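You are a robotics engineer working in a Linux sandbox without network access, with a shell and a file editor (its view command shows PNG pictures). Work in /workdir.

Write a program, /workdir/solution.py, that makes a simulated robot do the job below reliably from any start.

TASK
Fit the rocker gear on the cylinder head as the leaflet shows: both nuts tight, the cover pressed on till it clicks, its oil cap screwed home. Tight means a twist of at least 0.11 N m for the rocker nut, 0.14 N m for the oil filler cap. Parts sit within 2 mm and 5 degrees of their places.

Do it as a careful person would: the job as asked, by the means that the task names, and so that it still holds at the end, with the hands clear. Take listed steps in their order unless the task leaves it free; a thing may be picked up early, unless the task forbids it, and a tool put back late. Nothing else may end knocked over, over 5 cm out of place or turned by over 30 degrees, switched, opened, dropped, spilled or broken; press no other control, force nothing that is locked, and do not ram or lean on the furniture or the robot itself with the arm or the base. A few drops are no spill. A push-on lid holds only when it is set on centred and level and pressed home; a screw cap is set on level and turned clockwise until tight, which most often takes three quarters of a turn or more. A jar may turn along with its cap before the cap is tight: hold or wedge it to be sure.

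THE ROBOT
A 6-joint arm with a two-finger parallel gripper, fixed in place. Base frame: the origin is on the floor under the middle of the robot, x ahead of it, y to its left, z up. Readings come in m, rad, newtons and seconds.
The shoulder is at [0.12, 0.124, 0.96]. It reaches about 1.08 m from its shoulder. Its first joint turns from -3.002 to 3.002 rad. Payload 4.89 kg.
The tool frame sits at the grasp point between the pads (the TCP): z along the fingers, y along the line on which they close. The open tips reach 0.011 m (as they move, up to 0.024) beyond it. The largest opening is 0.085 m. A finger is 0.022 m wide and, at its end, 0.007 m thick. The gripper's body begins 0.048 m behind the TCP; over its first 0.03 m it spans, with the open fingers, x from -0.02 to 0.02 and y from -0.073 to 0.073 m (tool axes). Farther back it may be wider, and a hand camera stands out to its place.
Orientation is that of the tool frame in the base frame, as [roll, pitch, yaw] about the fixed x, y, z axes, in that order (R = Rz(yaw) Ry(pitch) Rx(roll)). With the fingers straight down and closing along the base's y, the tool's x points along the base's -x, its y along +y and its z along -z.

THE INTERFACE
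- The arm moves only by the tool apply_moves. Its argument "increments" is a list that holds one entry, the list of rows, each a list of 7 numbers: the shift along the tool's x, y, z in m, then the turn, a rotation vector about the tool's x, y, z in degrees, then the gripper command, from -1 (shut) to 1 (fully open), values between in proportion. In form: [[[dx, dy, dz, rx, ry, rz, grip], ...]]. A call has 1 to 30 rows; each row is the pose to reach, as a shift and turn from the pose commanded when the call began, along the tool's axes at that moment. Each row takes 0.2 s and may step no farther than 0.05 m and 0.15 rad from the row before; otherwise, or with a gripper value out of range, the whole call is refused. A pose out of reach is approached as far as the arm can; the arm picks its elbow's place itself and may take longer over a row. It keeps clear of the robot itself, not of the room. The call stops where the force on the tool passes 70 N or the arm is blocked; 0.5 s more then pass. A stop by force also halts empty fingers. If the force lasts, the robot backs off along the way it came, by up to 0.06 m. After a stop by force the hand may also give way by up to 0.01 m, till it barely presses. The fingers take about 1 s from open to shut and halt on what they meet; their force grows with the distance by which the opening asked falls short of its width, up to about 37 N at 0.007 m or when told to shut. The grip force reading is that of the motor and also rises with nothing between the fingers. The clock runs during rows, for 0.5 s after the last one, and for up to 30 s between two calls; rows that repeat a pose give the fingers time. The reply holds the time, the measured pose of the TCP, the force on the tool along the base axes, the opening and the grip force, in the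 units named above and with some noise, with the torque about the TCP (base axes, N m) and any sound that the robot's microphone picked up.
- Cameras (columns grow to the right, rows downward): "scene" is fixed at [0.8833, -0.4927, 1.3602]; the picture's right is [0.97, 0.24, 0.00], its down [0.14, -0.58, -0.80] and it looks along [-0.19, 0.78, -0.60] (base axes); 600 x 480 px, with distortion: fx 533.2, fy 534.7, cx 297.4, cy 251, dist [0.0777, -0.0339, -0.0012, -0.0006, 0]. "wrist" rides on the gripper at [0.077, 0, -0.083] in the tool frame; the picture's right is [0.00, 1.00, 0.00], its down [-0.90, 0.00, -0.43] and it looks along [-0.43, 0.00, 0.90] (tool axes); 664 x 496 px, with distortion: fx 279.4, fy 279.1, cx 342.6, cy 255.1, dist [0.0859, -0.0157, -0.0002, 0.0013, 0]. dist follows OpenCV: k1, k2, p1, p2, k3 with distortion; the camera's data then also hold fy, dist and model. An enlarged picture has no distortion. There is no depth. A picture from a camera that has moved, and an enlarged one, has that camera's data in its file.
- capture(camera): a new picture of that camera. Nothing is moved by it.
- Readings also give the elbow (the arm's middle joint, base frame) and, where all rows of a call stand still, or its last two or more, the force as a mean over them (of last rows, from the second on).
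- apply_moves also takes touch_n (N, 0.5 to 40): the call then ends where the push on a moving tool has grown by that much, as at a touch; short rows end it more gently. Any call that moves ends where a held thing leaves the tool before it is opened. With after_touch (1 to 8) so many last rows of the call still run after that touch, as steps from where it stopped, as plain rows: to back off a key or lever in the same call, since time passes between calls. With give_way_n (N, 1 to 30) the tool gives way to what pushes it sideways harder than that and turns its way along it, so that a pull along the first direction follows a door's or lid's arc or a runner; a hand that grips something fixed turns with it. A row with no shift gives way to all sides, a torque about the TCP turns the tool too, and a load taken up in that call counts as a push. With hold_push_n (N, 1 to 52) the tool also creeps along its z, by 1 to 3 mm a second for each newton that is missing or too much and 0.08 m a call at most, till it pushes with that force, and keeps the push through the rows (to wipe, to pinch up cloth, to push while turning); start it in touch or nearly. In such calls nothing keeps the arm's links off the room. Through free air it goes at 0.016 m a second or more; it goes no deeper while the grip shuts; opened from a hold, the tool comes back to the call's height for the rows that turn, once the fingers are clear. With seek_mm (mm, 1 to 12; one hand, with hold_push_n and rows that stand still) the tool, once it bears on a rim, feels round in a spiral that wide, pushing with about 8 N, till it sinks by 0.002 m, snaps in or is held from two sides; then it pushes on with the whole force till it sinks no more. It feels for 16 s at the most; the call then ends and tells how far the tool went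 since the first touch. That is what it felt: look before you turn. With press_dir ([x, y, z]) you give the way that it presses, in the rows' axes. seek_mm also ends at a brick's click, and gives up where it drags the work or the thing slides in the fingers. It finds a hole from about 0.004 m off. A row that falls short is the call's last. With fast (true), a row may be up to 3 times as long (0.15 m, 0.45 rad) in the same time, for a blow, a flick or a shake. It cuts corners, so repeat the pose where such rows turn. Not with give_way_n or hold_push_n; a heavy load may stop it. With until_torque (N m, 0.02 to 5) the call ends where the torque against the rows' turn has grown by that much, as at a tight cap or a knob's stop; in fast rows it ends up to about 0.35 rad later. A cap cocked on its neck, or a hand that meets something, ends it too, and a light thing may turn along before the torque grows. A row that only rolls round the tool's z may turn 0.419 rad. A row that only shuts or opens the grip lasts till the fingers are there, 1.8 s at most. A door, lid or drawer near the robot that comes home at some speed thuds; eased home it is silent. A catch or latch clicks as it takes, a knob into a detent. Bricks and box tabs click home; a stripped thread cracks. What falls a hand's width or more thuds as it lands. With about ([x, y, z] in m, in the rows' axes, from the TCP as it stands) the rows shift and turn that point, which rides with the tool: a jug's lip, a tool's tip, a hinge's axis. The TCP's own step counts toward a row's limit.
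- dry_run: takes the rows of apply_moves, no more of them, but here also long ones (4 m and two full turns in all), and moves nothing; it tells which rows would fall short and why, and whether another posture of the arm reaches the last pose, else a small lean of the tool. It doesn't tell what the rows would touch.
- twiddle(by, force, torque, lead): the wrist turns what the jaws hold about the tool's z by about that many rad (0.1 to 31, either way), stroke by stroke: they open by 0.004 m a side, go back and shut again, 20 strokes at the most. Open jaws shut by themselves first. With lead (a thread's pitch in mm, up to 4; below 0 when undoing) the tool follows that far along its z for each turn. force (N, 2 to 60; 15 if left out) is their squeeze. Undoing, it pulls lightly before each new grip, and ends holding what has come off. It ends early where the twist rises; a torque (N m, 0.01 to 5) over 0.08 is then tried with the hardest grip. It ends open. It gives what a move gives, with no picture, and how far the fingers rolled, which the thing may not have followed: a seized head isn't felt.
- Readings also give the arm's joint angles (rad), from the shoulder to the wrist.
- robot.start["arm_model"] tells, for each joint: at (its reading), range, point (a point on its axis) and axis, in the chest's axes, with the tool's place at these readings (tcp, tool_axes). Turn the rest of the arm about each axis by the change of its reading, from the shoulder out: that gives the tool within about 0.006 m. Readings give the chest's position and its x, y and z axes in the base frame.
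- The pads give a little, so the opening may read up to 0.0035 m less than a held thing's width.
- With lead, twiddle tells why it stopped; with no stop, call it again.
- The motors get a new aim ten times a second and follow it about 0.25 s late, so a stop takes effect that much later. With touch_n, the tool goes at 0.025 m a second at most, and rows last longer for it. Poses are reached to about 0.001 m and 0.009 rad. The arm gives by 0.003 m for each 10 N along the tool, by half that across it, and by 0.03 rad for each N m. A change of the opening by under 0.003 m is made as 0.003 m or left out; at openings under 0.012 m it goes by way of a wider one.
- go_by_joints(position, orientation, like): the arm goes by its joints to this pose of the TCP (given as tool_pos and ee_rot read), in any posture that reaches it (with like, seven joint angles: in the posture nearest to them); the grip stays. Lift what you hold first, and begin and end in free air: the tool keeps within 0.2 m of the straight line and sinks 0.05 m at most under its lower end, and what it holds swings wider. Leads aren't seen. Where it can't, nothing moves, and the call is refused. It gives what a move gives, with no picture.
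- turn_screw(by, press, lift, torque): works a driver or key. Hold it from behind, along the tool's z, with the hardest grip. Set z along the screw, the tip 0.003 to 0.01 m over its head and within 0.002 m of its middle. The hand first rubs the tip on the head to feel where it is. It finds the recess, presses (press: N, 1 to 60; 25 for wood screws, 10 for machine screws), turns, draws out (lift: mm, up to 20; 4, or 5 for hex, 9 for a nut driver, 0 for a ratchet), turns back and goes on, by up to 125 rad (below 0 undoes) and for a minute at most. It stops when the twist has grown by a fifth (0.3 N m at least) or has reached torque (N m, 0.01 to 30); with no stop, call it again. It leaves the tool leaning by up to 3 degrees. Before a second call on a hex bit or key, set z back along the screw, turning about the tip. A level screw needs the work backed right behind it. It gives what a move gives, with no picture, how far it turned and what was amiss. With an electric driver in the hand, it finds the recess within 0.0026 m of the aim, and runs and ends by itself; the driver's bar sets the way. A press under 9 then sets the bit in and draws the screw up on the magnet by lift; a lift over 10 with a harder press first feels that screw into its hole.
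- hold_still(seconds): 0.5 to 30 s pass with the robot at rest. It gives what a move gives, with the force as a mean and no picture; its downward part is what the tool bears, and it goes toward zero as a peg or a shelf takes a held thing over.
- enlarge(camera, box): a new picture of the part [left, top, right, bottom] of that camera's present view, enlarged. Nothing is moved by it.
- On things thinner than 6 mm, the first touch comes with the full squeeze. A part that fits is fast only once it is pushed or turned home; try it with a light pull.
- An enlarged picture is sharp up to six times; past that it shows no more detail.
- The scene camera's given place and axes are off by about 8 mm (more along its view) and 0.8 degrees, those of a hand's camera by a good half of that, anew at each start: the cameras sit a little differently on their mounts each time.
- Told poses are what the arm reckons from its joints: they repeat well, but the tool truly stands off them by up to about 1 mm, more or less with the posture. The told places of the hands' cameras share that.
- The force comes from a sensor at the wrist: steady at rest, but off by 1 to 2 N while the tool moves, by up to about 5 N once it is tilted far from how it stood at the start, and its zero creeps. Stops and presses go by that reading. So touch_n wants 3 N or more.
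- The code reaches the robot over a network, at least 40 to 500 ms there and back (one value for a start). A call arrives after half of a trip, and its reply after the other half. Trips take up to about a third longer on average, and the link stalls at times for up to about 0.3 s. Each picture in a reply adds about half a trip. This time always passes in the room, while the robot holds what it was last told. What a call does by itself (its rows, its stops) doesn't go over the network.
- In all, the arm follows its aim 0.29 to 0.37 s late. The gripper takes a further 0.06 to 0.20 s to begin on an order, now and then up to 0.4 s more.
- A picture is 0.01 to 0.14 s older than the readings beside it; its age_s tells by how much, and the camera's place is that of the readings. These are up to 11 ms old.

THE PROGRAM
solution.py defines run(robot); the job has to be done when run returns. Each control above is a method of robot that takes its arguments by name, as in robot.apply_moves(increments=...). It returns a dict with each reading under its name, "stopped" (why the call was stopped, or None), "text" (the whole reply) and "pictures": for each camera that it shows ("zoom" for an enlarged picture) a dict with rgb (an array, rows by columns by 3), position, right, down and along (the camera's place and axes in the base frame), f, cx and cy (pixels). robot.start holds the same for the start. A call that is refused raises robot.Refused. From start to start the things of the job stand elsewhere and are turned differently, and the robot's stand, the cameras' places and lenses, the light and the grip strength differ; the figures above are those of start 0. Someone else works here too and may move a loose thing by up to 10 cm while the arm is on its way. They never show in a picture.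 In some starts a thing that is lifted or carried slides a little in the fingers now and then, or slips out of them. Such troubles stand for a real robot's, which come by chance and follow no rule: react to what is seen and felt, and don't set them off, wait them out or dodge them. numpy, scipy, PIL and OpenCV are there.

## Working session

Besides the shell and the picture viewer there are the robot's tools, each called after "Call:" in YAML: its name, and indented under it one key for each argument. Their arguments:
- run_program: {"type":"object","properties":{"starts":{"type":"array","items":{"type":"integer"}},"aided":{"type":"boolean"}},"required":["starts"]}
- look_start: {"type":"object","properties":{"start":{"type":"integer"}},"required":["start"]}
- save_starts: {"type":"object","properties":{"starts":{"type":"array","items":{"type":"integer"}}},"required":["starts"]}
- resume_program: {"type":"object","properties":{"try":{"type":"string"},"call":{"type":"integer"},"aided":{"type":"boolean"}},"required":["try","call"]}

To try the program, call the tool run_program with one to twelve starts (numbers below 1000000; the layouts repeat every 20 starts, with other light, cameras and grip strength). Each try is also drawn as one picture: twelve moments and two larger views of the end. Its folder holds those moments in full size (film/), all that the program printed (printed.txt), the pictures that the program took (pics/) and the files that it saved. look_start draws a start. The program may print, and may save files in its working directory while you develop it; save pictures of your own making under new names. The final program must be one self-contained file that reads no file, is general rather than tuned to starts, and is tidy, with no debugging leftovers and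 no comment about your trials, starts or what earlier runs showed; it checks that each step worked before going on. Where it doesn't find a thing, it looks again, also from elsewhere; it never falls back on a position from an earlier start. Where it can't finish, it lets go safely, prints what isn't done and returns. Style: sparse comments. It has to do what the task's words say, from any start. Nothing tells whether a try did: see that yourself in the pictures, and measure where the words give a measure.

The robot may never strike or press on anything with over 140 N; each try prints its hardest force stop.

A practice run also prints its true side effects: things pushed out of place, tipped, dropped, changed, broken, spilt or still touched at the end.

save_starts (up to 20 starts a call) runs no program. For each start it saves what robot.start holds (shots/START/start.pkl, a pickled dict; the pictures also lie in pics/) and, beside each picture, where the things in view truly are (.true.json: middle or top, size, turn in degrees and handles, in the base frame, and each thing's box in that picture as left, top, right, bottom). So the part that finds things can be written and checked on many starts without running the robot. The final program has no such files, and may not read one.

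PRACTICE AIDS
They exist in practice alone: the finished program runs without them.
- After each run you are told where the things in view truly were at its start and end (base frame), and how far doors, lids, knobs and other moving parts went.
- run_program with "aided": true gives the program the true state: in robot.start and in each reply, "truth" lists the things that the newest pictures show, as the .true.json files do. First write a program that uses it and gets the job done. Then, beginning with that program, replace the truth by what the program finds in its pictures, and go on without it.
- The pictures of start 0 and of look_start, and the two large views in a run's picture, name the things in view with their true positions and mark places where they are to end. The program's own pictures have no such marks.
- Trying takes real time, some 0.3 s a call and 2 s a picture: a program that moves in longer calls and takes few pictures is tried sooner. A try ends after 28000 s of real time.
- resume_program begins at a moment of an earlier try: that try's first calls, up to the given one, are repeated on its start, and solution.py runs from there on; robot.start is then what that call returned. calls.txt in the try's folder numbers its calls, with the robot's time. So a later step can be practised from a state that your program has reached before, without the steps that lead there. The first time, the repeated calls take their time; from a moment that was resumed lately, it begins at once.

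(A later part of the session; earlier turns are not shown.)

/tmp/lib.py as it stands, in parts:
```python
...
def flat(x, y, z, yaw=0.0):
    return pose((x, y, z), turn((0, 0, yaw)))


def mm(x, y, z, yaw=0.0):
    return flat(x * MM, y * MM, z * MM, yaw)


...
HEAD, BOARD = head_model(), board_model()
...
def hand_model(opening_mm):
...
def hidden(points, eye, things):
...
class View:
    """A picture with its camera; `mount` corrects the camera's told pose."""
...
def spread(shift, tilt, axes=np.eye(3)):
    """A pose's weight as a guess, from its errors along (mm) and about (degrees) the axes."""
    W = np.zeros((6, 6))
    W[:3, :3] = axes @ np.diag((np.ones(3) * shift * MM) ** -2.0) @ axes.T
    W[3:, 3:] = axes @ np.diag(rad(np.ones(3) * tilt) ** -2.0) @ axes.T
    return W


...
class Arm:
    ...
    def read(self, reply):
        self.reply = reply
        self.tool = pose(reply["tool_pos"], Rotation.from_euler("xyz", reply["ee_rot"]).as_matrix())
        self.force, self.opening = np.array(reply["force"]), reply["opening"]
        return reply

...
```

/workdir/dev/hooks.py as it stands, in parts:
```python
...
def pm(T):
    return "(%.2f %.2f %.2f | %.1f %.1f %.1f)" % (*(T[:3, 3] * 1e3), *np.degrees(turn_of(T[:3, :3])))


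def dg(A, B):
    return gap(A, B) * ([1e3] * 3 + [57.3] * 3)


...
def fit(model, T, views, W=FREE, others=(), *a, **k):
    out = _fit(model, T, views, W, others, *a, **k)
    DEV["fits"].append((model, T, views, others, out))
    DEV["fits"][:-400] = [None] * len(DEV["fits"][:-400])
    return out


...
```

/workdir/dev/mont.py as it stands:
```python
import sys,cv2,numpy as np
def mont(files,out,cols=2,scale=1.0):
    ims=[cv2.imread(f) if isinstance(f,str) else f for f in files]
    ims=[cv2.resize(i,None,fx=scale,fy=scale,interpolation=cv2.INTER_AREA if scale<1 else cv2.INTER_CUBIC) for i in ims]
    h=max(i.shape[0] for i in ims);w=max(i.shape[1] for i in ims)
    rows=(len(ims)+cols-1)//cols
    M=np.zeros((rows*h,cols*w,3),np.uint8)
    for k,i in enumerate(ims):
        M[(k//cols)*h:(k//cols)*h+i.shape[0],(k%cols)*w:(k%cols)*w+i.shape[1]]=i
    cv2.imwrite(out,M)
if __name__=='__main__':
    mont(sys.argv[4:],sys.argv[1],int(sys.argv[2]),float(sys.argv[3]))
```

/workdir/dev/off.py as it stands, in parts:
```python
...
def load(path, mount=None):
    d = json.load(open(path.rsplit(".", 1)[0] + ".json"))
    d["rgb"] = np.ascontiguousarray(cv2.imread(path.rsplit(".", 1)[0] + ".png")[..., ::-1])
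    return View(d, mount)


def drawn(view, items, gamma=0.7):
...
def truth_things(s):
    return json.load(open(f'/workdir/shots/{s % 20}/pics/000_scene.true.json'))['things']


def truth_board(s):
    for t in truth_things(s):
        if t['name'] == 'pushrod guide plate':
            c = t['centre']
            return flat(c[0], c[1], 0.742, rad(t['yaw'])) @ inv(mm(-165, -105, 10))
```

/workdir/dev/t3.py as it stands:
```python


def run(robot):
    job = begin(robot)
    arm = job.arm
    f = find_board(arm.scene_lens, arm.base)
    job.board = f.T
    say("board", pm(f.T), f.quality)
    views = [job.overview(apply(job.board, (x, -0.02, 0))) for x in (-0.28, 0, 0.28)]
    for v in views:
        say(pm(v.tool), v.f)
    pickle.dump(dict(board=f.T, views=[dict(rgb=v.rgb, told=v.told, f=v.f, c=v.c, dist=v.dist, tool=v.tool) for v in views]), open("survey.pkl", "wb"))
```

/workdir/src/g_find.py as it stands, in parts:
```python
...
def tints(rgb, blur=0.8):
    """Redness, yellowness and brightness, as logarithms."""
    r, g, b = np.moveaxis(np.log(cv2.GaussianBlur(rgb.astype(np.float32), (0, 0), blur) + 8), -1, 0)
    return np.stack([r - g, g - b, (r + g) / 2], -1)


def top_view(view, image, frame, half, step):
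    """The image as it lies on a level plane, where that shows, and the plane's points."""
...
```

Call:
run_program:
  starts: [20,21,22,23,24,25,26,27,28,29]

```text
start 20: the program ran to its end; ended at 10 s after 6 calls; force stops 0; side effects: none; picture: runs/011_start20/film.png
truly, at the start (base frame, m): small cylinder head middle [0.701, 0.305, 0.79], turned -45.0 degrees; pushrod guide plate middle [0.506, 0.343, 0.751], turned -45.0 degrees; pushrod middle [0.41, 0.438, 0.772], turned -45.0 degrees; rocker arm middle [0.875, -0.051, 0.736], turned 10.0 degrees; rocker pivot ball middle [0.788, 0.18, 0.745], turned -45.0 degrees; pushrod middle [0.449, 0.4, 0.772], turned -45.0 degrees; rocker arm middle [0.781, 0.395, 0.74], turned 53.0 degrees; rocker pivot ball middle [0.831, 0.138, 0.745], turned -45.0 degrees; cork cover gasket middle [0.569, 0.491, 0.743], turned -45.0 degrees; rocker nut middle [0.833, 0.182, 0.741], turned 59.0 degrees; rocker nut middle [0.957, 0.238, 0.741], turned 14.0 degrees; rocker cover middle [0.965, 0.108, 0.774], turned 27.0 degrees; oil filler cap middle [0.614, 0.2, 0.74], turned -159.0 degrees
truly, at the end (base frame, m): small cylinder head middle [0.701, 0.305, 0.79], turned -45.0 degrees; pushrod middle [0.41, 0.438, 0.772], turned -45.0 degrees; rocker arm middle [0.875, -0.051, 0.736], turned 10.0 degrees; rocker pivot ball middle [0.788, 0.18, 0.745], turned -45.0 degrees; rocker pivot ball middle [0.831, 0.138, 0.745], turned -45.0 degrees; rocker nut middle [0.833, 0.182, 0.741], turned 59.0 degrees; rocker nut middle [0.957, 0.238, 0.741], turned 14.0 degrees; rocker cover middle [0.965, 0.108, 0.774], turned 27.0 degrees; oil filler cap middle [0.614, 0.2, 0.74], turned -159.0 degrees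; cylinder head board middle [0.697, 0.301, 0.741], turned -45.0 degrees

start 21: the program ran to its end; ended at 12 s after 6 calls; force stops 0; side effects: none; picture: runs/011_start21/film.png
truly, at the start (base frame, m): small cylinder head middle [0.644, -0.31, 0.79], turned -131.0 degrees; pushrod guide plate middle [0.5, -0.165, 0.751], turned -90.0 degrees; pushrod middle [0.5, -0.03, 0.772], turned -90.0 degrees; rocker arm middle [0.462, -0.516, 0.74], turned 124.0 degrees; rocker pivot ball middle [0.585, -0.48, 0.745], turned -90.0 degrees; pushrod middle [0.5, -0.085, 0.772], turned -90.0 degrees; rocker arm middle [0.477, -0.686, 0.739], turned 5.0 degrees; rocker pivot ball middle [0.585, -0.54, 0.745], turned -90.0 degrees; cork cover gasket middle [0.65, -0.105, 0.743], turned -90.0 degrees; rocker nut middle [0.445, -0.565, 0.741], turned 121.0 degrees; rocker nut middle [0.748, -0.503, 0.741], turned 141.0 degrees; rocker cover middle [0.671, -0.641, 0.774], turned -15.0 degrees; oil filler cap middle [0.427, -0.056, 0.737], turned 2.0 degrees; cylinder head board middle [0.605, -0.33, 0.741], turned -90.0 degrees
truly, at the end (base frame, m): small cylinder head middle [0.644, -0.31, 0.79], turned -131.0 degrees; pushrod guide plate middle [0.5, -0.165, 0.751], turned -90.0 degrees; pushrod middle [0.5, -0.03, 0.772], turned -90.0 degrees; rocker arm middle [0.462, -0.516, 0.74], turned 124.0 degrees; rocker pivot ball middle [0.585, -0.48, 0.745], turned -90.0 degrees; pushrod middle [0.5, -0.085, 0.772], turned -90.0 degrees; rocker arm middle [0.477, -0.686, 0.739], turned 5.0 degrees; rocker pivot ball middle [0.585, -0.54, 0.745], turned -90.0 degrees; cork cover gasket middle [0.65, -0.105, 0.743], turned -90.0 degrees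; rocker nut middle [0.445, -0.565, 0.741], turned 121.0 degrees; rocker nut middle [0.748, -0.503, 0.741], turned 141.0 degrees; rocker cover middle [0.671, -0.641, 0.774], turned -15.0 degrees; oil filler cap middle [0.427, -0.056, 0.737], turned 2.0 degrees; cylinder head board middle [0.605, -0.33, 0.741], turned -90.0 degrees

start 22: the program ran to its end; ended at 11 s after 6 calls; force stops 0; side effects: none; picture: runs/011_start22/film.png
truly, at the start (base frame, m): small cylinder head middle [0.645, 0.142, 0.79], turned -116.0 degrees; pushrod guide plate middle [0.506, 0.272, 0.751], turned -45.0 degrees; pushrod middle [0.41, 0.368, 0.772], turned -45.0 degrees; rocker arm middle [0.669, 0.343, 0.74], turned 4.0 degrees; rocker pivot ball middle [0.788, 0.11, 0.745], turned -45.0 degrees; pushrod middle [0.449, 0.329, 0.772], turned -45.0 degrees; rocker arm middle [0.83, -0.067, 0.74], turned -158.0 degrees; rocker pivot ball middle [0.831, 0.067, 0.745], turned -45.0 degrees; cork cover gasket middle [0.569, 0.421, 0.743], turned -45.0 degrees; rocker nut middle [0.943, 0.044, 0.741], turned 70.0 degrees; rocker nut middle [0.782, -0.128, 0.728], turned -47.0 degrees; rocker cover middle [0.909, 0.138, 0.774], turned -45.0 degrees; oil filler cap middle [0.812, 0.231, 0.74], turned -164.0 degrees; cylinder head board middle [0.697, 0.23, 0.741], turned -45.0 degrees
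truly, at the end (base frame, m): small cylinder head middle [0.645, 0.142, 0.79], turned -116.0 degrees; pushrod guide plate middle [0.506, 0.272, 0.751], turned -45.0 degrees; pushrod middle [0.41, 0.368, 0.772], turned -45.0 degrees; rocker arm middle [0.669, 0.343, 0.74], turned 4.0 degrees; rocker pivot ball middle [0.788, 0.11, 0.745], turned -45.0 degrees; pushrod middle [0.449, 0.329, 0.772], turned -45.0 degrees; rocker arm middle [0.83, -0.067, 0.74], turned -158.0 degrees; rocker pivot ball middle [0.831, 0.067, 0.745], turned -45.0 degrees; cork cover gasket middle [0.569, 0.421, 0.743], turned -45.0 degrees; rocker nut middle [0.943, 0.044, 0.741], turned 70.0 degrees; rocker nut middle [0.782, -0.128, 0.728], turned -47.0 degrees; rocker cover middle [0.909, 0.138, 0.774], turned -45.0 degrees; oil filler cap middle [0.812, 0.231, 0.74], turned -164.0 degrees; cylinder head board middle [0.697, 0.23, 0.741], turned -45.0 degrees

start 23: the program ran to its end; ended at 13 s after 6 calls; force stops 0; side effects: none; picture: runs/011_start23/film.png
truly, at the start (base frame, m): small cylinder head middle [0.632, 0.178, 0.79], turned 130.0 degrees; pushrod guide plate middle [0.47, 0.166, 0.751], turned -45.0 degrees; pushrod middle [0.375, 0.262, 0.772], turned -45.0 degrees; rocker arm middle [0.83, 0.121, 0.74], turned -164.0 degrees; rocker pivot ball middle [0.753, 0.004, 0.745], turned -45.0 degrees; pushrod middle [0.414, 0.223, 0.772], turned -45.0 degrees; rocker arm middle [0.796, 0.042, 0.74], turned 47.0 degrees; rocker pivot ball middle [0.795, -0.039, 0.745], turned -45.0 degrees; cork cover gasket middle [0.534, 0.315, 0.743], turned -45.0 degrees; rocker nut middle [0.753, -0.18, 0.741], turned -21.0 degrees; rocker nut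 middle [0.74, 0.042, 0.741], turned 58.0 degrees; rocker cover middle [0.876, -0.214, 0.771], turned -163.0 degrees; oil filler cap middle [0.53, 0.035, 0.74], turned -56.0 degrees; cylinder head board middle [0.661, 0.124, 0.741], turned -45.0 degrees
truly, at the end (base frame, m): small cylinder head middle [0.632, 0.178, 0.79], turned 130.0 degrees; pushrod guide plate middle [0.47, 0.166, 0.751], turned -45.0 degrees; pushrod middle [0.375, 0.262, 0.772], turned -45.0 degrees; rocker arm middle [0.83, 0.121, 0.74], turned -164.0 degrees; rocker pivot ball middle [0.753, 0.004, 0.745], turned -45.0 degrees; pushrod middle [0.414, 0.223, 0.772], turned -45.0 degrees; rocker arm middle [0.796, 0.042, 0.74], turned 47.0 degrees; rocker pivot ball middle [0.795, -0.039, 0.745], turned -45.0 degrees; cork cover gasket middle [0.534, 0.315, 0.743], turned -45.0 degrees; rocker nut middle [0.753, -0.18, 0.741], turned -21.0 degrees; rocker nut middle [0.74, 0.042, 0.741], turned 58.0 degrees; rocker cover middle [0.876, -0.214, 0.771], turned -163.0 degrees; oil filler cap middle [0.53, 0.035, 0.74], turned -56.0 degrees; cylinder head board middle [0.661, 0.124, 0.741], turned -45.0 degrees

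start 24: the program ran to its end; ended at 14 s after 6 calls; force stops 0; side effects: none; picture: runs/011_start24/film.png
truly, at the start (base frame, m): small cylinder head middle [0.726, 0.196, 0.79], turned 38.0 degrees; pushrod guide plate middle [0.506, 0.202, 0.751], turned -45.0 degrees; pushrod middle [0.41, 0.297, 0.772], turned -45.0 degrees; rocker arm middle [0.813, 0.09, 0.74], turned 149.0 degrees; rocker pivot ball middle [0.788, 0.039, 0.745], turned -45.0 degrees; pushrod middle [0.449, 0.258, 0.772], turned -45.0 degrees; rocker arm middle [0.816, -0.072, 0.74], turned -123.0 degrees; rocker pivot ball middle [0.831, -0.004, 0.745], turned -45.0 degrees; cork cover gasket middle [0.569, 0.35, 0.743], turned -45.0 degrees; rocker nut middle [0.759, -0.141, 0.741], turned 164.0 degrees; rocker nut middle [0.879, -0.158, 0.741], turned -76.0 degrees; rocker cover middle [0.986, -0.001, 0.774], turned -64.0 degrees; oil filler cap middle [0.639, -0.035, 0.737], turned -107.0 degrees; cylinder head board middle [0.697, 0.159, 0.741], turned -45.0 degrees
truly, at the end (base frame, m): small cylinder head middle [0.726, 0.196, 0.79], turned 38.0 degrees; pushrod guide plate middle [0.506, 0.202, 0.751], turned -45.0 degrees; pushrod middle [0.41, 0.297, 0.772], turned -45.0 degrees; rocker arm middle [0.813, 0.09, 0.74], turned 149.0 degrees; rocker pivot ball middle [0.788, 0.039, 0.745], turned -45.0 degrees; pushrod middle [0.449, 0.258, 0.772], turned -45.0 degrees; rocker arm middle [0.816, -0.072, 0.74], turned -123.0 degrees; rocker pivot ball middle [0.831, -0.004, 0.745], turned -45.0 degrees; cork cover gasket middle [0.569, 0.35, 0.743], turned -45.0 degrees; rocker nut middle [0.759, -0.141, 0.741], turned 164.0 degrees; rocker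 nut middle [0.879, -0.158, 0.741], turned -76.0 degrees; rocker cover middle [0.986, -0.001, 0.774], turned -64.0 degrees; oil filler cap middle [0.639, -0.035, 0.737], turned -107.0 degrees; cylinder head board middle [0.697, 0.159, 0.741], turned -45.0 degrees

start 25: the program ran to its end; ended at 10 s after 6 calls; force stops 0; side effects: none; picture: runs/011_start25/film.png
truly, at the start (base frame, m): small cylinder head middle [0.78, 0.285, 0.79], turned 177.0 degrees; pushrod guide plate middle [0.576, 0.272, 0.751], turned -45.0 degrees; pushrod middle [0.481, 0.368, 0.772], turned -45.0 degrees; rocker arm middle [0.658, 0.176, 0.74], turned -120.0 degrees; rocker pivot ball middle [0.859, 0.11, 0.745], turned -45.0 degrees; pushrod middle [0.52, 0.329, 0.772], turned -45.0 degrees; rocker arm middle [0.881, -0.096, 0.74], turned 160.0 degrees; rocker pivot ball middle [0.902, 0.067, 0.745], turned -45.0 degrees; cork cover gasket middle [0.64, 0.421, 0.743], turned -45.0 degrees; rocker nut middle [0.634, 0.139, 0.741], turned -14.0 degrees; rocker nut middle [0.742, 0.035, 0.741], turned -73.0 degrees; rocker cover middle [1.043, 0.046, 0.774], turned -26.0 degrees; oil filler cap middle [0.675, 0.509, 0.74], turned 120.0 degrees; cylinder head board middle [0.767, 0.23, 0.741], turned -45.0 degrees
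truly, at the end (base frame, m): small cylinder head middle [0.78, 0.285, 0.79], turned 177.0 degrees; pushrod guide plate middle [0.576, 0.272, 0.751], turned -45.0 degrees; pushrod middle [0.481, 0.368, 0.772], turned -45.0 degrees; rocker arm middle [0.658, 0.176, 0.74], turned -120.0 degrees; rocker pivot ball middle [0.859, 0.11, 0.745], turned -45.0 degrees; pushrod middle [0.52, 0.329, 0.772], turned -45.0 degrees; rocker arm middle [0.881, -0.096, 0.74], turned 160.0 degrees; rocker pivot ball middle [0.902, 0.067, 0.745], turned -45.0 degrees; cork cover gasket middle [0.64, 0.421, 0.743], turned -45.0 degrees; rocker nut middle [0.634, 0.139, 0.741], turned -14.0 degrees; rocker nut middle [0.742, 0.035, 0.741], turned -73.0 degrees; rocker cover middle [1.043, 0.046, 0.774], turned -26.0 degrees; oil filler cap middle [0.675, 0.509, 0.74], turned 120.0 degrees; cylinder head board middle [0.767, 0.23, 0.741], turned -45.0 degrees

start 26: the program ran to its end; ended at 15 s after 6 calls; force stops 0; side effects: none; picture: runs/011_start26/film.png
truly, at the start (base frame, m): small cylinder head middle [0.74, 0.188, 0.79], turned 26.0 degrees; pushrod guide plate middle [0.506, 0.202, 0.751], turned -45.0 degrees; pushrod middle [0.41, 0.297, 0.772], turned -45.0 degrees; rocker arm middle [0.894, -0.121, 0.74], turned 36.0 degrees; rocker pivot ball middle [0.788, 0.039, 0.745], turned -45.0 degrees; pushrod middle [0.449, 0.258, 0.772], turned -45.0 degrees; rocker arm middle [0.761, -0.017, 0.74], turned 19.0 degrees; rocker pivot ball middle [0.831, -0.004, 0.745], turned -45.0 degrees; cork cover gasket middle [0.569, 0.35, 0.743], turned -45.0 degrees; rocker nut middle [0.928, -0.067, 0.741], turned -61.0 degrees; rocker nut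 middle [0.814, -0.155, 0.741], turned -31.0 degrees; rocker cover middle [0.931, 0.065, 0.774], turned -137.0 degrees; oil filler cap middle [0.324, 0.291, 0.737], turned 83.0 degrees
truly, at the end (base frame, m): small cylinder head middle [0.74, 0.188, 0.79], turned 26.0 degrees; pushrod guide plate middle [0.506, 0.202, 0.751], turned -45.0 degrees; pushrod middle [0.41, 0.297, 0.772], turned -45.0 degrees; rocker arm middle [0.894, -0.121, 0.74], turned 36.0 degrees; rocker pivot ball middle [0.788, 0.039, 0.745], turned -45.0 degrees; pushrod middle [0.449, 0.258, 0.772], turned -45.0 degrees; rocker arm middle [0.761, -0.017, 0.74], turned 19.0 degrees; rocker pivot ball middle [0.831, -0.004, 0.745], turned -45.0 degrees; cork cover gasket middle [0.569, 0.35, 0.743], turned -45.0 degrees; rocker nut middle [0.928, -0.067, 0.741], turned -61.0 degrees; rocker nut middle [0.814, -0.155, 0.741], turned -31.0 degrees; rocker cover middle [0.931, 0.065, 0.774], turned -137.0 degrees; oil filler cap middle [0.324, 0.291, 0.737], turned 83.0 degrees; cylinder head board middle [0.697, 0.159, 0.741], turned -45.0 degrees

start 27: the program ran to its end; ended at 10 s after 6 calls; force stops 0; side effects: none; picture: runs/011_start27/film.png
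truly, at the start (base frame, m): small cylinder head middle [0.386, -0.701, 0.79], turned -84.0 degrees; pushrod guide plate middle [0.585, -0.55, 0.751], turned -180.0 degrees; pushrod middle [0.72, -0.55, 0.772], turned -180.0 degrees; rocker arm middle [0.475, -0.54, 0.74], turned -102.0 degrees; rocker pivot ball middle [0.27, -0.635, 0.745], turned -180.0 degrees; pushrod middle [0.665, -0.55, 0.772], turned -180.0 degrees; rocker arm middle [0.083, -0.478, 0.736], turned -137.0 degrees; rocker pivot ball middle [0.21, -0.635, 0.745], turned -180.0 degrees; cork cover gasket middle [0.645, -0.7, 0.743], turned -180.0 degrees; rocker nut middle [0.191, -0.461, 0.728], turned -3.0 degrees; rocker nut middle [0.349, -0.547, 0.741], turned 147.0 degrees; rocker cover middle [0.058, -0.691, 0.774], turned 48.0 degrees; oil filler cap middle [0.352, -0.487, 0.74], turned 80.0 degrees; cylinder head board middle [0.42, -0.655, 0.741], turned -180.0 degrees
truly, at the end (base frame, m): small cylinder head middle [0.386, -0.701, 0.79], turned -84.0 degrees; pushrod guide plate middle [0.585, -0.55, 0.751], turned -180.0 degrees; pushrod middle [0.72, -0.55, 0.772], turned -180.0 degrees; rocker arm middle [0.475, -0.54, 0.74], turned -102.0 degrees; rocker pivot ball middle [0.27, -0.635, 0.745], turned -180.0 degrees; pushrod middle [0.665, -0.55, 0.772], turned -180.0 degrees; rocker arm middle [0.083, -0.478, 0.736], turned -137.0 degrees; rocker pivot ball middle [0.21, -0.635, 0.745], turned -180.0 degrees; cork cover gasket middle [0.645, -0.7, 0.743], turned -180.0 degrees; rocker nut middle [0.191, -0.461, 0.728], turned -3.0 degrees; rocker nut middle [0.349, -0.547, 0.741], turned 147.0 degrees; rocker cover middle [0.058, -0.691, 0.774], turned 48.0 degrees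; oil filler cap middle [0.352, -0.487, 0.74], turned 80.0 degrees; cylinder head board middle [0.42, -0.655, 0.741], turned -180.0 degrees

start 28: the program ran to its end; ended at 9 s after 6 calls; force stops 0; side effects: none; picture: runs/011_start28/film.png
truly, at the start (base frame, m): small cylinder head middle [0.43, 0.661, 0.79], turned 0.0 degrees; pushrod guide plate middle [0.265, 0.55, 0.751], turned 0.0 degrees; pushrod middle [0.13, 0.55, 0.772], turned 0.0 degrees; rocker arm middle [0.676, 0.49, 0.74], turned 103.0 degrees; rocker pivot ball middle [0.58, 0.635, 0.745], turned 0.0 degrees; pushrod middle [0.185, 0.55, 0.772], turned 0.0 degrees; rocker arm middle [0.743, 0.565, 0.74], turned -81.0 degrees; rocker pivot ball middle [0.64, 0.635, 0.745], turned 0.0 degrees; cork cover gasket middle [0.205, 0.7, 0.743], turned 0.0 degrees; rocker nut middle [0.755, 0.655, 0.741], turned -135.0 degrees; rocker nut middle [0.44, 0.492, 0.741], turned -58.0 degrees; rocker cover middle [0.612, 0.747, 0.774], turned -162.0 degrees; oil filler cap middle [0.059, 0.571, 0.738], turned -88.0 degrees; cylinder head board middle [0.43, 0.655, 0.741], turned 0.0 degrees
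truly, at the end (base frame, m): small cylinder head middle [0.43, 0.661, 0.79], turned 0.0 degrees; pushrod guide plate middle [0.265, 0.55, 0.751], turned 0.0 degrees; pushrod middle [0.13, 0.55, 0.772], turned 0.0 degrees; rocker arm middle [0.676, 0.49, 0.74], turned 103.0 degrees; rocker pivot ball middle [0.58, 0.635, 0.745], turned 0.0 degrees; pushrod middle [0.185, 0.55, 0.772], turned 0.0 degrees; rocker arm middle [0.743, 0.565, 0.74], turned -81.0 degrees; rocker pivot ball middle [0.64, 0.635, 0.745], turned 0.0 degrees; cork cover gasket middle [0.205, 0.7, 0.743], turned 0.0 degrees; rocker nut middle [0.755, 0.655, 0.741], turned -135.0 degrees; rocker nut middle [0.44, 0.492, 0.741], turned -58.0 degrees; rocker cover middle [0.612, 0.747, 0.774], turned -162.0 degrees; cylinder head board middle [0.43, 0.655, 0.741], turned 0.0 degrees

start 29: the program ran to its end; ended at 13 s after 6 calls; force stops 0; side effects: none; picture: runs/011_start29/film.png
truly, at the start (base frame, m): small cylinder head middle [0.748, 0.118, 0.79], turned 132.0 degrees; pushrod guide plate middle [0.576, 0.202, 0.751], turned -45.0 degrees; pushrod middle [0.481, 0.297, 0.772], turned -45.0 degrees; rocker arm middle [0.885, -0.173, 0.74], turned -174.0 degrees; rocker pivot ball middle [0.859, 0.039, 0.745], turned -45.0 degrees; pushrod middle [0.52, 0.258, 0.772], turned -45.0 degrees; rocker arm middle [0.973, 0.072, 0.74], turned 0.0 degrees; rocker pivot ball middle [0.902, -0.004, 0.745], turned -45.0 degrees; cork cover gasket middle [0.64, 0.35, 0.743], turned -45.0 degrees; rocker nut middle [0.812, 0.209, 0.741], turned 93.0 degrees; rocker nut middle [0.675, 0.014, 0.741], turned 73.0 degrees; rocker cover middle [1.016, -0.143, 0.771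], turned 144.0 degrees; oil filler cap middle [0.513, 0.397, 0.74], turned -131.0 degrees; cylinder head board middle [0.767, 0.159, 0.741], turned -45.0 degrees
truly, at the end (base frame, m): small cylinder head middle [0.748, 0.118, 0.79], turned 132.0 degrees; pushrod guide plate middle [0.576, 0.202, 0.751], turned -45.0 degrees; pushrod middle [0.481, 0.297, 0.772], turned -45.0 degrees; rocker arm middle [0.885, -0.173, 0.74], turned -174.0 degrees; rocker pivot ball middle [0.859, 0.039, 0.745], turned -45.0 degrees; pushrod middle [0.52, 0.258, 0.772], turned -45.0 degrees; rocker arm middle [0.973, 0.072, 0.74], turned 0.0 degrees; rocker pivot ball middle [0.902, -0.004, 0.745], turned -45.0 degrees; cork cover gasket middle [0.64, 0.35, 0.743], turned -45.0 degrees; rocker nut middle [0.812, 0.209, 0.741], turned 93.0 degrees; rocker nut middle [0.675, 0.014, 0.741], turned 73.0 degrees; rocker cover middle [1.016, -0.143, 0.771], turned 144.0 degrees; oil filler cap middle [0.513, 0.397, 0.74], turned -131.0 degrees; cylinder head board middle [0.767, 0.159, 0.741], turned -45.0 degrees
```

```bash
cd /workdir
cat >> dev/off.py <<'EOF'


def unpickled(d, mount=None):
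    T = d['told']
    v = View(dict(rgb=d['rgb'], position=T[:3, 3], right=T[:3, 0], down=T[:3, 1], along=T[:3, 2], f=d['f'][0], fy=d['f'][1], cx=d['c'][0], cy=d['c'][1], dist=d['dist']), mount)
    v.tool = d['tool']
    v.hand = [(hand_model(d.get('opening', 85)), v.tool)]
    return v
EOF
cat > /tmp/w3.py <<'EOF'
exec(open('/workdir/dev/off.py').read())
ims=[]
for s in (20,22,25,27):
    d=pickle.load(open(f'/workdir/runs/011_start{s}/survey.pkl','rb'))
    ims+=[v['rgb'][...,::-1] for v in d['views']]
mont(ims,'/tmp/m0.png',3,0.8)
EOF
python3 /tmp/w3.py; cat runs/011_start20/log.txt
```

```text
[0 0s] board (676.89 286.06 752.87 | -0.2 -0.1 -45.0) 0.8388863213915083
[6 10s] (472.09 471.02 1063.43 | 10.4 -179.6 -0.2) [438.9 438.9]
[6 10s] (670.24 269.17 1064.66 | -27.3 -177.8 0.0) [446.4 446.4]
[6 10s] (866.71 69.32 1065.10 | -53.2 -171.8 0.1) [458.9 458.9]
```

View /tmp/m0.png

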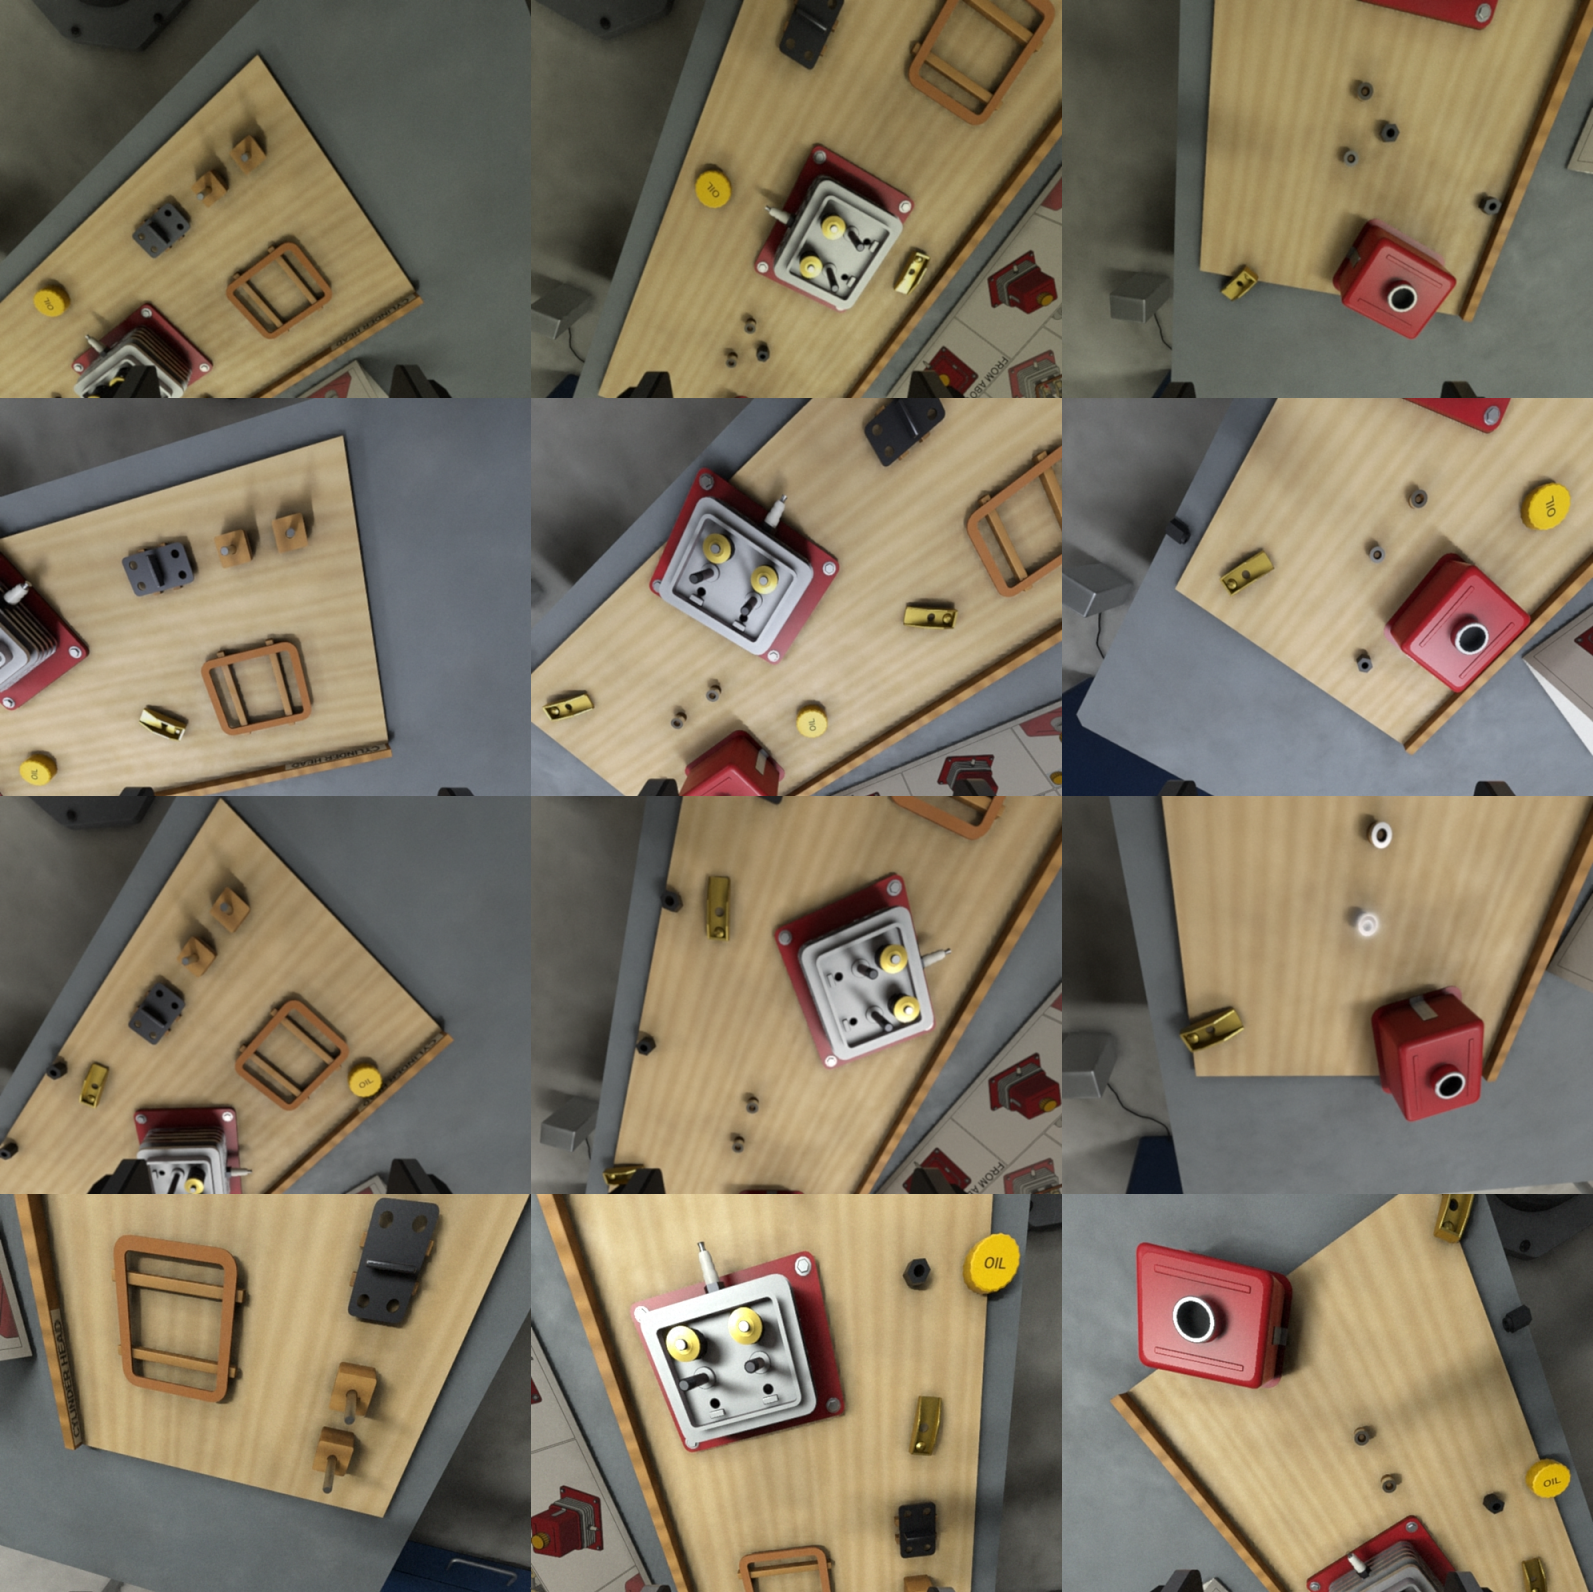

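```bash
cd /workdir; cat > /tmp/w4.py <<'EOF'
exec(open('/workdir/dev/off.py').read())
from collections import defaultdict
S=defaultdict(list)
for s in range(20,30):
    d=pickle.load(open(f'/workdir/runs/011_start{s}/survey.pkl','rb'))
    views=[unpickled(v) for v in d['views']]
    f=fit(BOARD,d['board'],views,spread(30,(0.3,0.3,3)),reaches=(40,25,15,9,6,4,3,2))
    B=truth_board(s); print(s,'board q %.2f'%f.quality,dg(B,d['board']),dg(B,f.T))
    for v in views:
        t=tints(v.rgb)
        L,shown,_=top_view(v,t,B,(0.35,0.15),0.01)
        wood=np.median(L[shown],0); S['wood'].append(wood)
        L,shown,_=top_view(v,t,B@mm(0,-185,-12),(0.35,0.005),0.01)
        if shown.sum()>10: S['table'].append(np.median(L[shown],0)-wood)
        for th in truth_things(s):
            c=np.array(th['centre']); r=min(th['size'][:2])*0.35
            if th['name']=='rocker cover': c=c+(0.025,0,0.025); r=0.01
            L,shown,_=top_view(v,t,flat(*c),(r,r),r/5)
            if shown.all() and not hidden(c[None],v.eye,v.hand)[0]: S[th['name']].append(np.median(L[shown],0)-wood)
for k,v in S.items(): print(k,len(v),'\n',np.percentile(v,[0,10,50,90,100],axis=0).T)
EOF
python3 /tmp/w4.py | grep -v '^$' | tr -s ' ' | paste -sd' ' | sed 's/\] \([a-z0-9]\)/]\n\1/g'
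```

```text
20 board q 0.66 [-20.03 -14.51 20.87 -0.18 -0.04 -0.02] [-14.71 -20.96 10.85 0.12 0.06 -0.09]
21 board q 0.42 [10.55 8.35 11.66 -0.03 -0.28 -0.04] [-4.43 -4.18 3.54 -0.97 0.29 0.19]
22 board q 0.59 [-9.76 -7.65 10.12 -1.24 0.16 0.71] [-6.55 0.91 -5.36 -1.13 0.93 -0.14]
23 board q 0.64 [ 0.9 -1.24 -22.24 -0.3 1.09 0.09] [ -5.66 -5.87 -11.16 -0.42 0.58 -0.16]
24 board q 0.53 [-0.32 15.14 -6.36 0.09 0.17 -0.81] [ 3.44 1.76 -2.77 -0.11 0.25 -0.21]
25 board q 0.52 [ 16.71 -19.91 6.16 0.07 -1.19 -0.68] [ 17.08 -17.03 -9.2 0.71 -0.91 0.03]
26 board q 0.52 [-0.78 12.89 3.45 0.5 0.58 0.13] [-4.63 -4.39 4.84 -0.07 0.68 0.16]
27 board q 0.23 [ 40.05 -18.31 -39.7 -0.1 -0.42 -0.29] [ 21.9 -3.49 -25.62 0.15 -0.41 2.01]
28 board q 0.71 [ -8.2 -12.34 21.26 0.26 -0.13 0.07] [-4.17 -4.77 -1.74 -0.17 0.3 0.2 ]
29 board q 0.48 [ -9.86 7.67 -11.99 0.27 0.43 0.16] [ 2.35 -3.02 -17.75 0.09 0.14 -0.2 ]
wood 30   [[0.07 0.08 0.12 0.17 0.18]  [0.2 0.2 0.28 0.35 0.37]  [4.95 5.01 5.14 5.24 5.41]]
table 30   [[-0.19 -0.18 -0.16 -0.12 -0.04]  [-0.31 -0.29 -0.28 -0.19 -0.08]  [-1.07 -0.78 -0.55 -0.45 -0.43]]
pushrod guide plate 17   [[-0.15 -0.15 -0.13 -0.11 -0.1 ]  [-0.33 -0.32 -0.3 -0.29 -0.28]  [-1.83 -1.57 -1.03 -0.89 -0.74]]
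pushrod 22   [[-0.04 0.05 0.14 0.17 0.19]  [-0.1 0. 0.22 0.28 0.28]  [-0.75 -0.73 -0.43 -0.28 -0.21]]
cork cover gasket 12   [[ 0.01 0.01 0.02 0.03 0.04]  [-0. 0. 0.01 0.04 0.05]  [-0.25 -0.23 -0.18 -0.16 -0.14]]
oil filler cap 14   [[-0.03 0.03 0.06 0.09 0.09]  [ 0.24 0.66 1.22 1.71 1.78]  [-0.18 -0.08 0.08 0.22 0.24]]
small cylinder head 10   [[-0.14 -0.14 -0.12 -0.11 -0.11]  [-0.28 -0.28 -0.28 -0.25 -0.25]  [-0.22 -0.15 -0.03 0.09 0.09]]
rocker pivot ball 38   [[-0.11 -0.04 -0.01 0.02 0.05]  [-0.25 -0.13 -0.05 0.02 0.05]  [-0.8 -0.68 -0.45 -0.05 0.21]]
rocker arm 29   [[-0.03 -0.01 0.03 0.07 0.16]  [ 0.21 0.34 0.44 0.55 0.64]  [-0.97 -0.78 -0.39 -0.17 -0.04]]
rocker nut 26   [[-0.15 -0.13 -0.1 -0. 0.06]  [-0.3 -0.27 -0.24 -0.02 0.05]  [-1.7 -1.4 -1.08 -0.66 -0.55]]
rocker cover 10   [[-0.11 -0.05 0.29 0.51 0.58]  [-0.31 -0.3 -0.29 -0.28 -0.27]  [-0.48 -0.42 -0.19 -0.03 0.05]]
cylinder head board 5   [[-0.01 -0.01 -0.01 -0. -0. ]  [-0.03 -0.03 -0.02 -0.01 -0.01]  [-0.03 -0.02 0.01 0.03 0.04]]
```

```bash
cd /workdir; cat > /tmp/w5.py <<'EOF'
exec(open('/workdir/dev/off.py').read())
ims=[]
for s in (20,25,27):
    d=pickle.load(open(f'/workdir/runs/011_start{s}/survey.pkl','rb'))
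    views=[unpickled(v) for v in d['views']]
    f=fit(BOARD,d['board'],views,spread(30,(0.3,0.3,3)),reaches=(40,25,15,9,6,4,3,2))
    for v in views: print(pm(v.T),v.f,v.c,v.dist)
    ims+=[drawn(v,[(BOARD,truth_board(s)),(BOARD,f.T)],1) for v in views]
mont(ims,'/tmp/m0.png',3,0.85)
EOF
python3 /tmp/w5.py
```

```text
(395.80 461.98 1146.59 | 107.1 120.2 27.1) [438.9 438.9] [341.3 380.3] [0. 0. 0. 0. 0.]
(597.00 292.25 1147.86 | 127.5 93.6 21.0) [446.4 446.4] [321.5 386.4] [0. 0. 0. 0. 0.]
(803.42 112.85 1148.27 | 138.7 73.1 16.3) [458.9 458.9] [317.5 397.4] [0. 0. 0. 0. 0.]
(504.46 401.36 1132.65 | 117.0 108.6 24.6) [438.1 438.1] [332.3 379.3] [0. 0. 0. 0. 0.]
(705.85 225.39 1131.89 | 132.5 84.4 19.3) [449.3 449.3] [316.4 389.2] [0. 0. 0. 0. 0.]
(779.22 39.85 1090.09 | 131.4 58.4 38.2) [490.8 490.8] [349.6 425.1] [0. 0. 0. 0. 0.]
(576.56 -571.63 1049.07 | 90.2 109.5 23.2) [468.6 468.6] [292.1 406. ] [0. 0. 0. 0. 0.]
(391.06 -643.13 1086.88 | 120.6 103.8 23.6) [460.7 460.7] [345.5 399.1] [0. 0. 0. 0. 0.]
(121.03 -616.26 1086.99 | 136.8 77.0 17.0) [442.6 442.6] [337.2 383.4] [0. 0. 0. 0. 0.]
```

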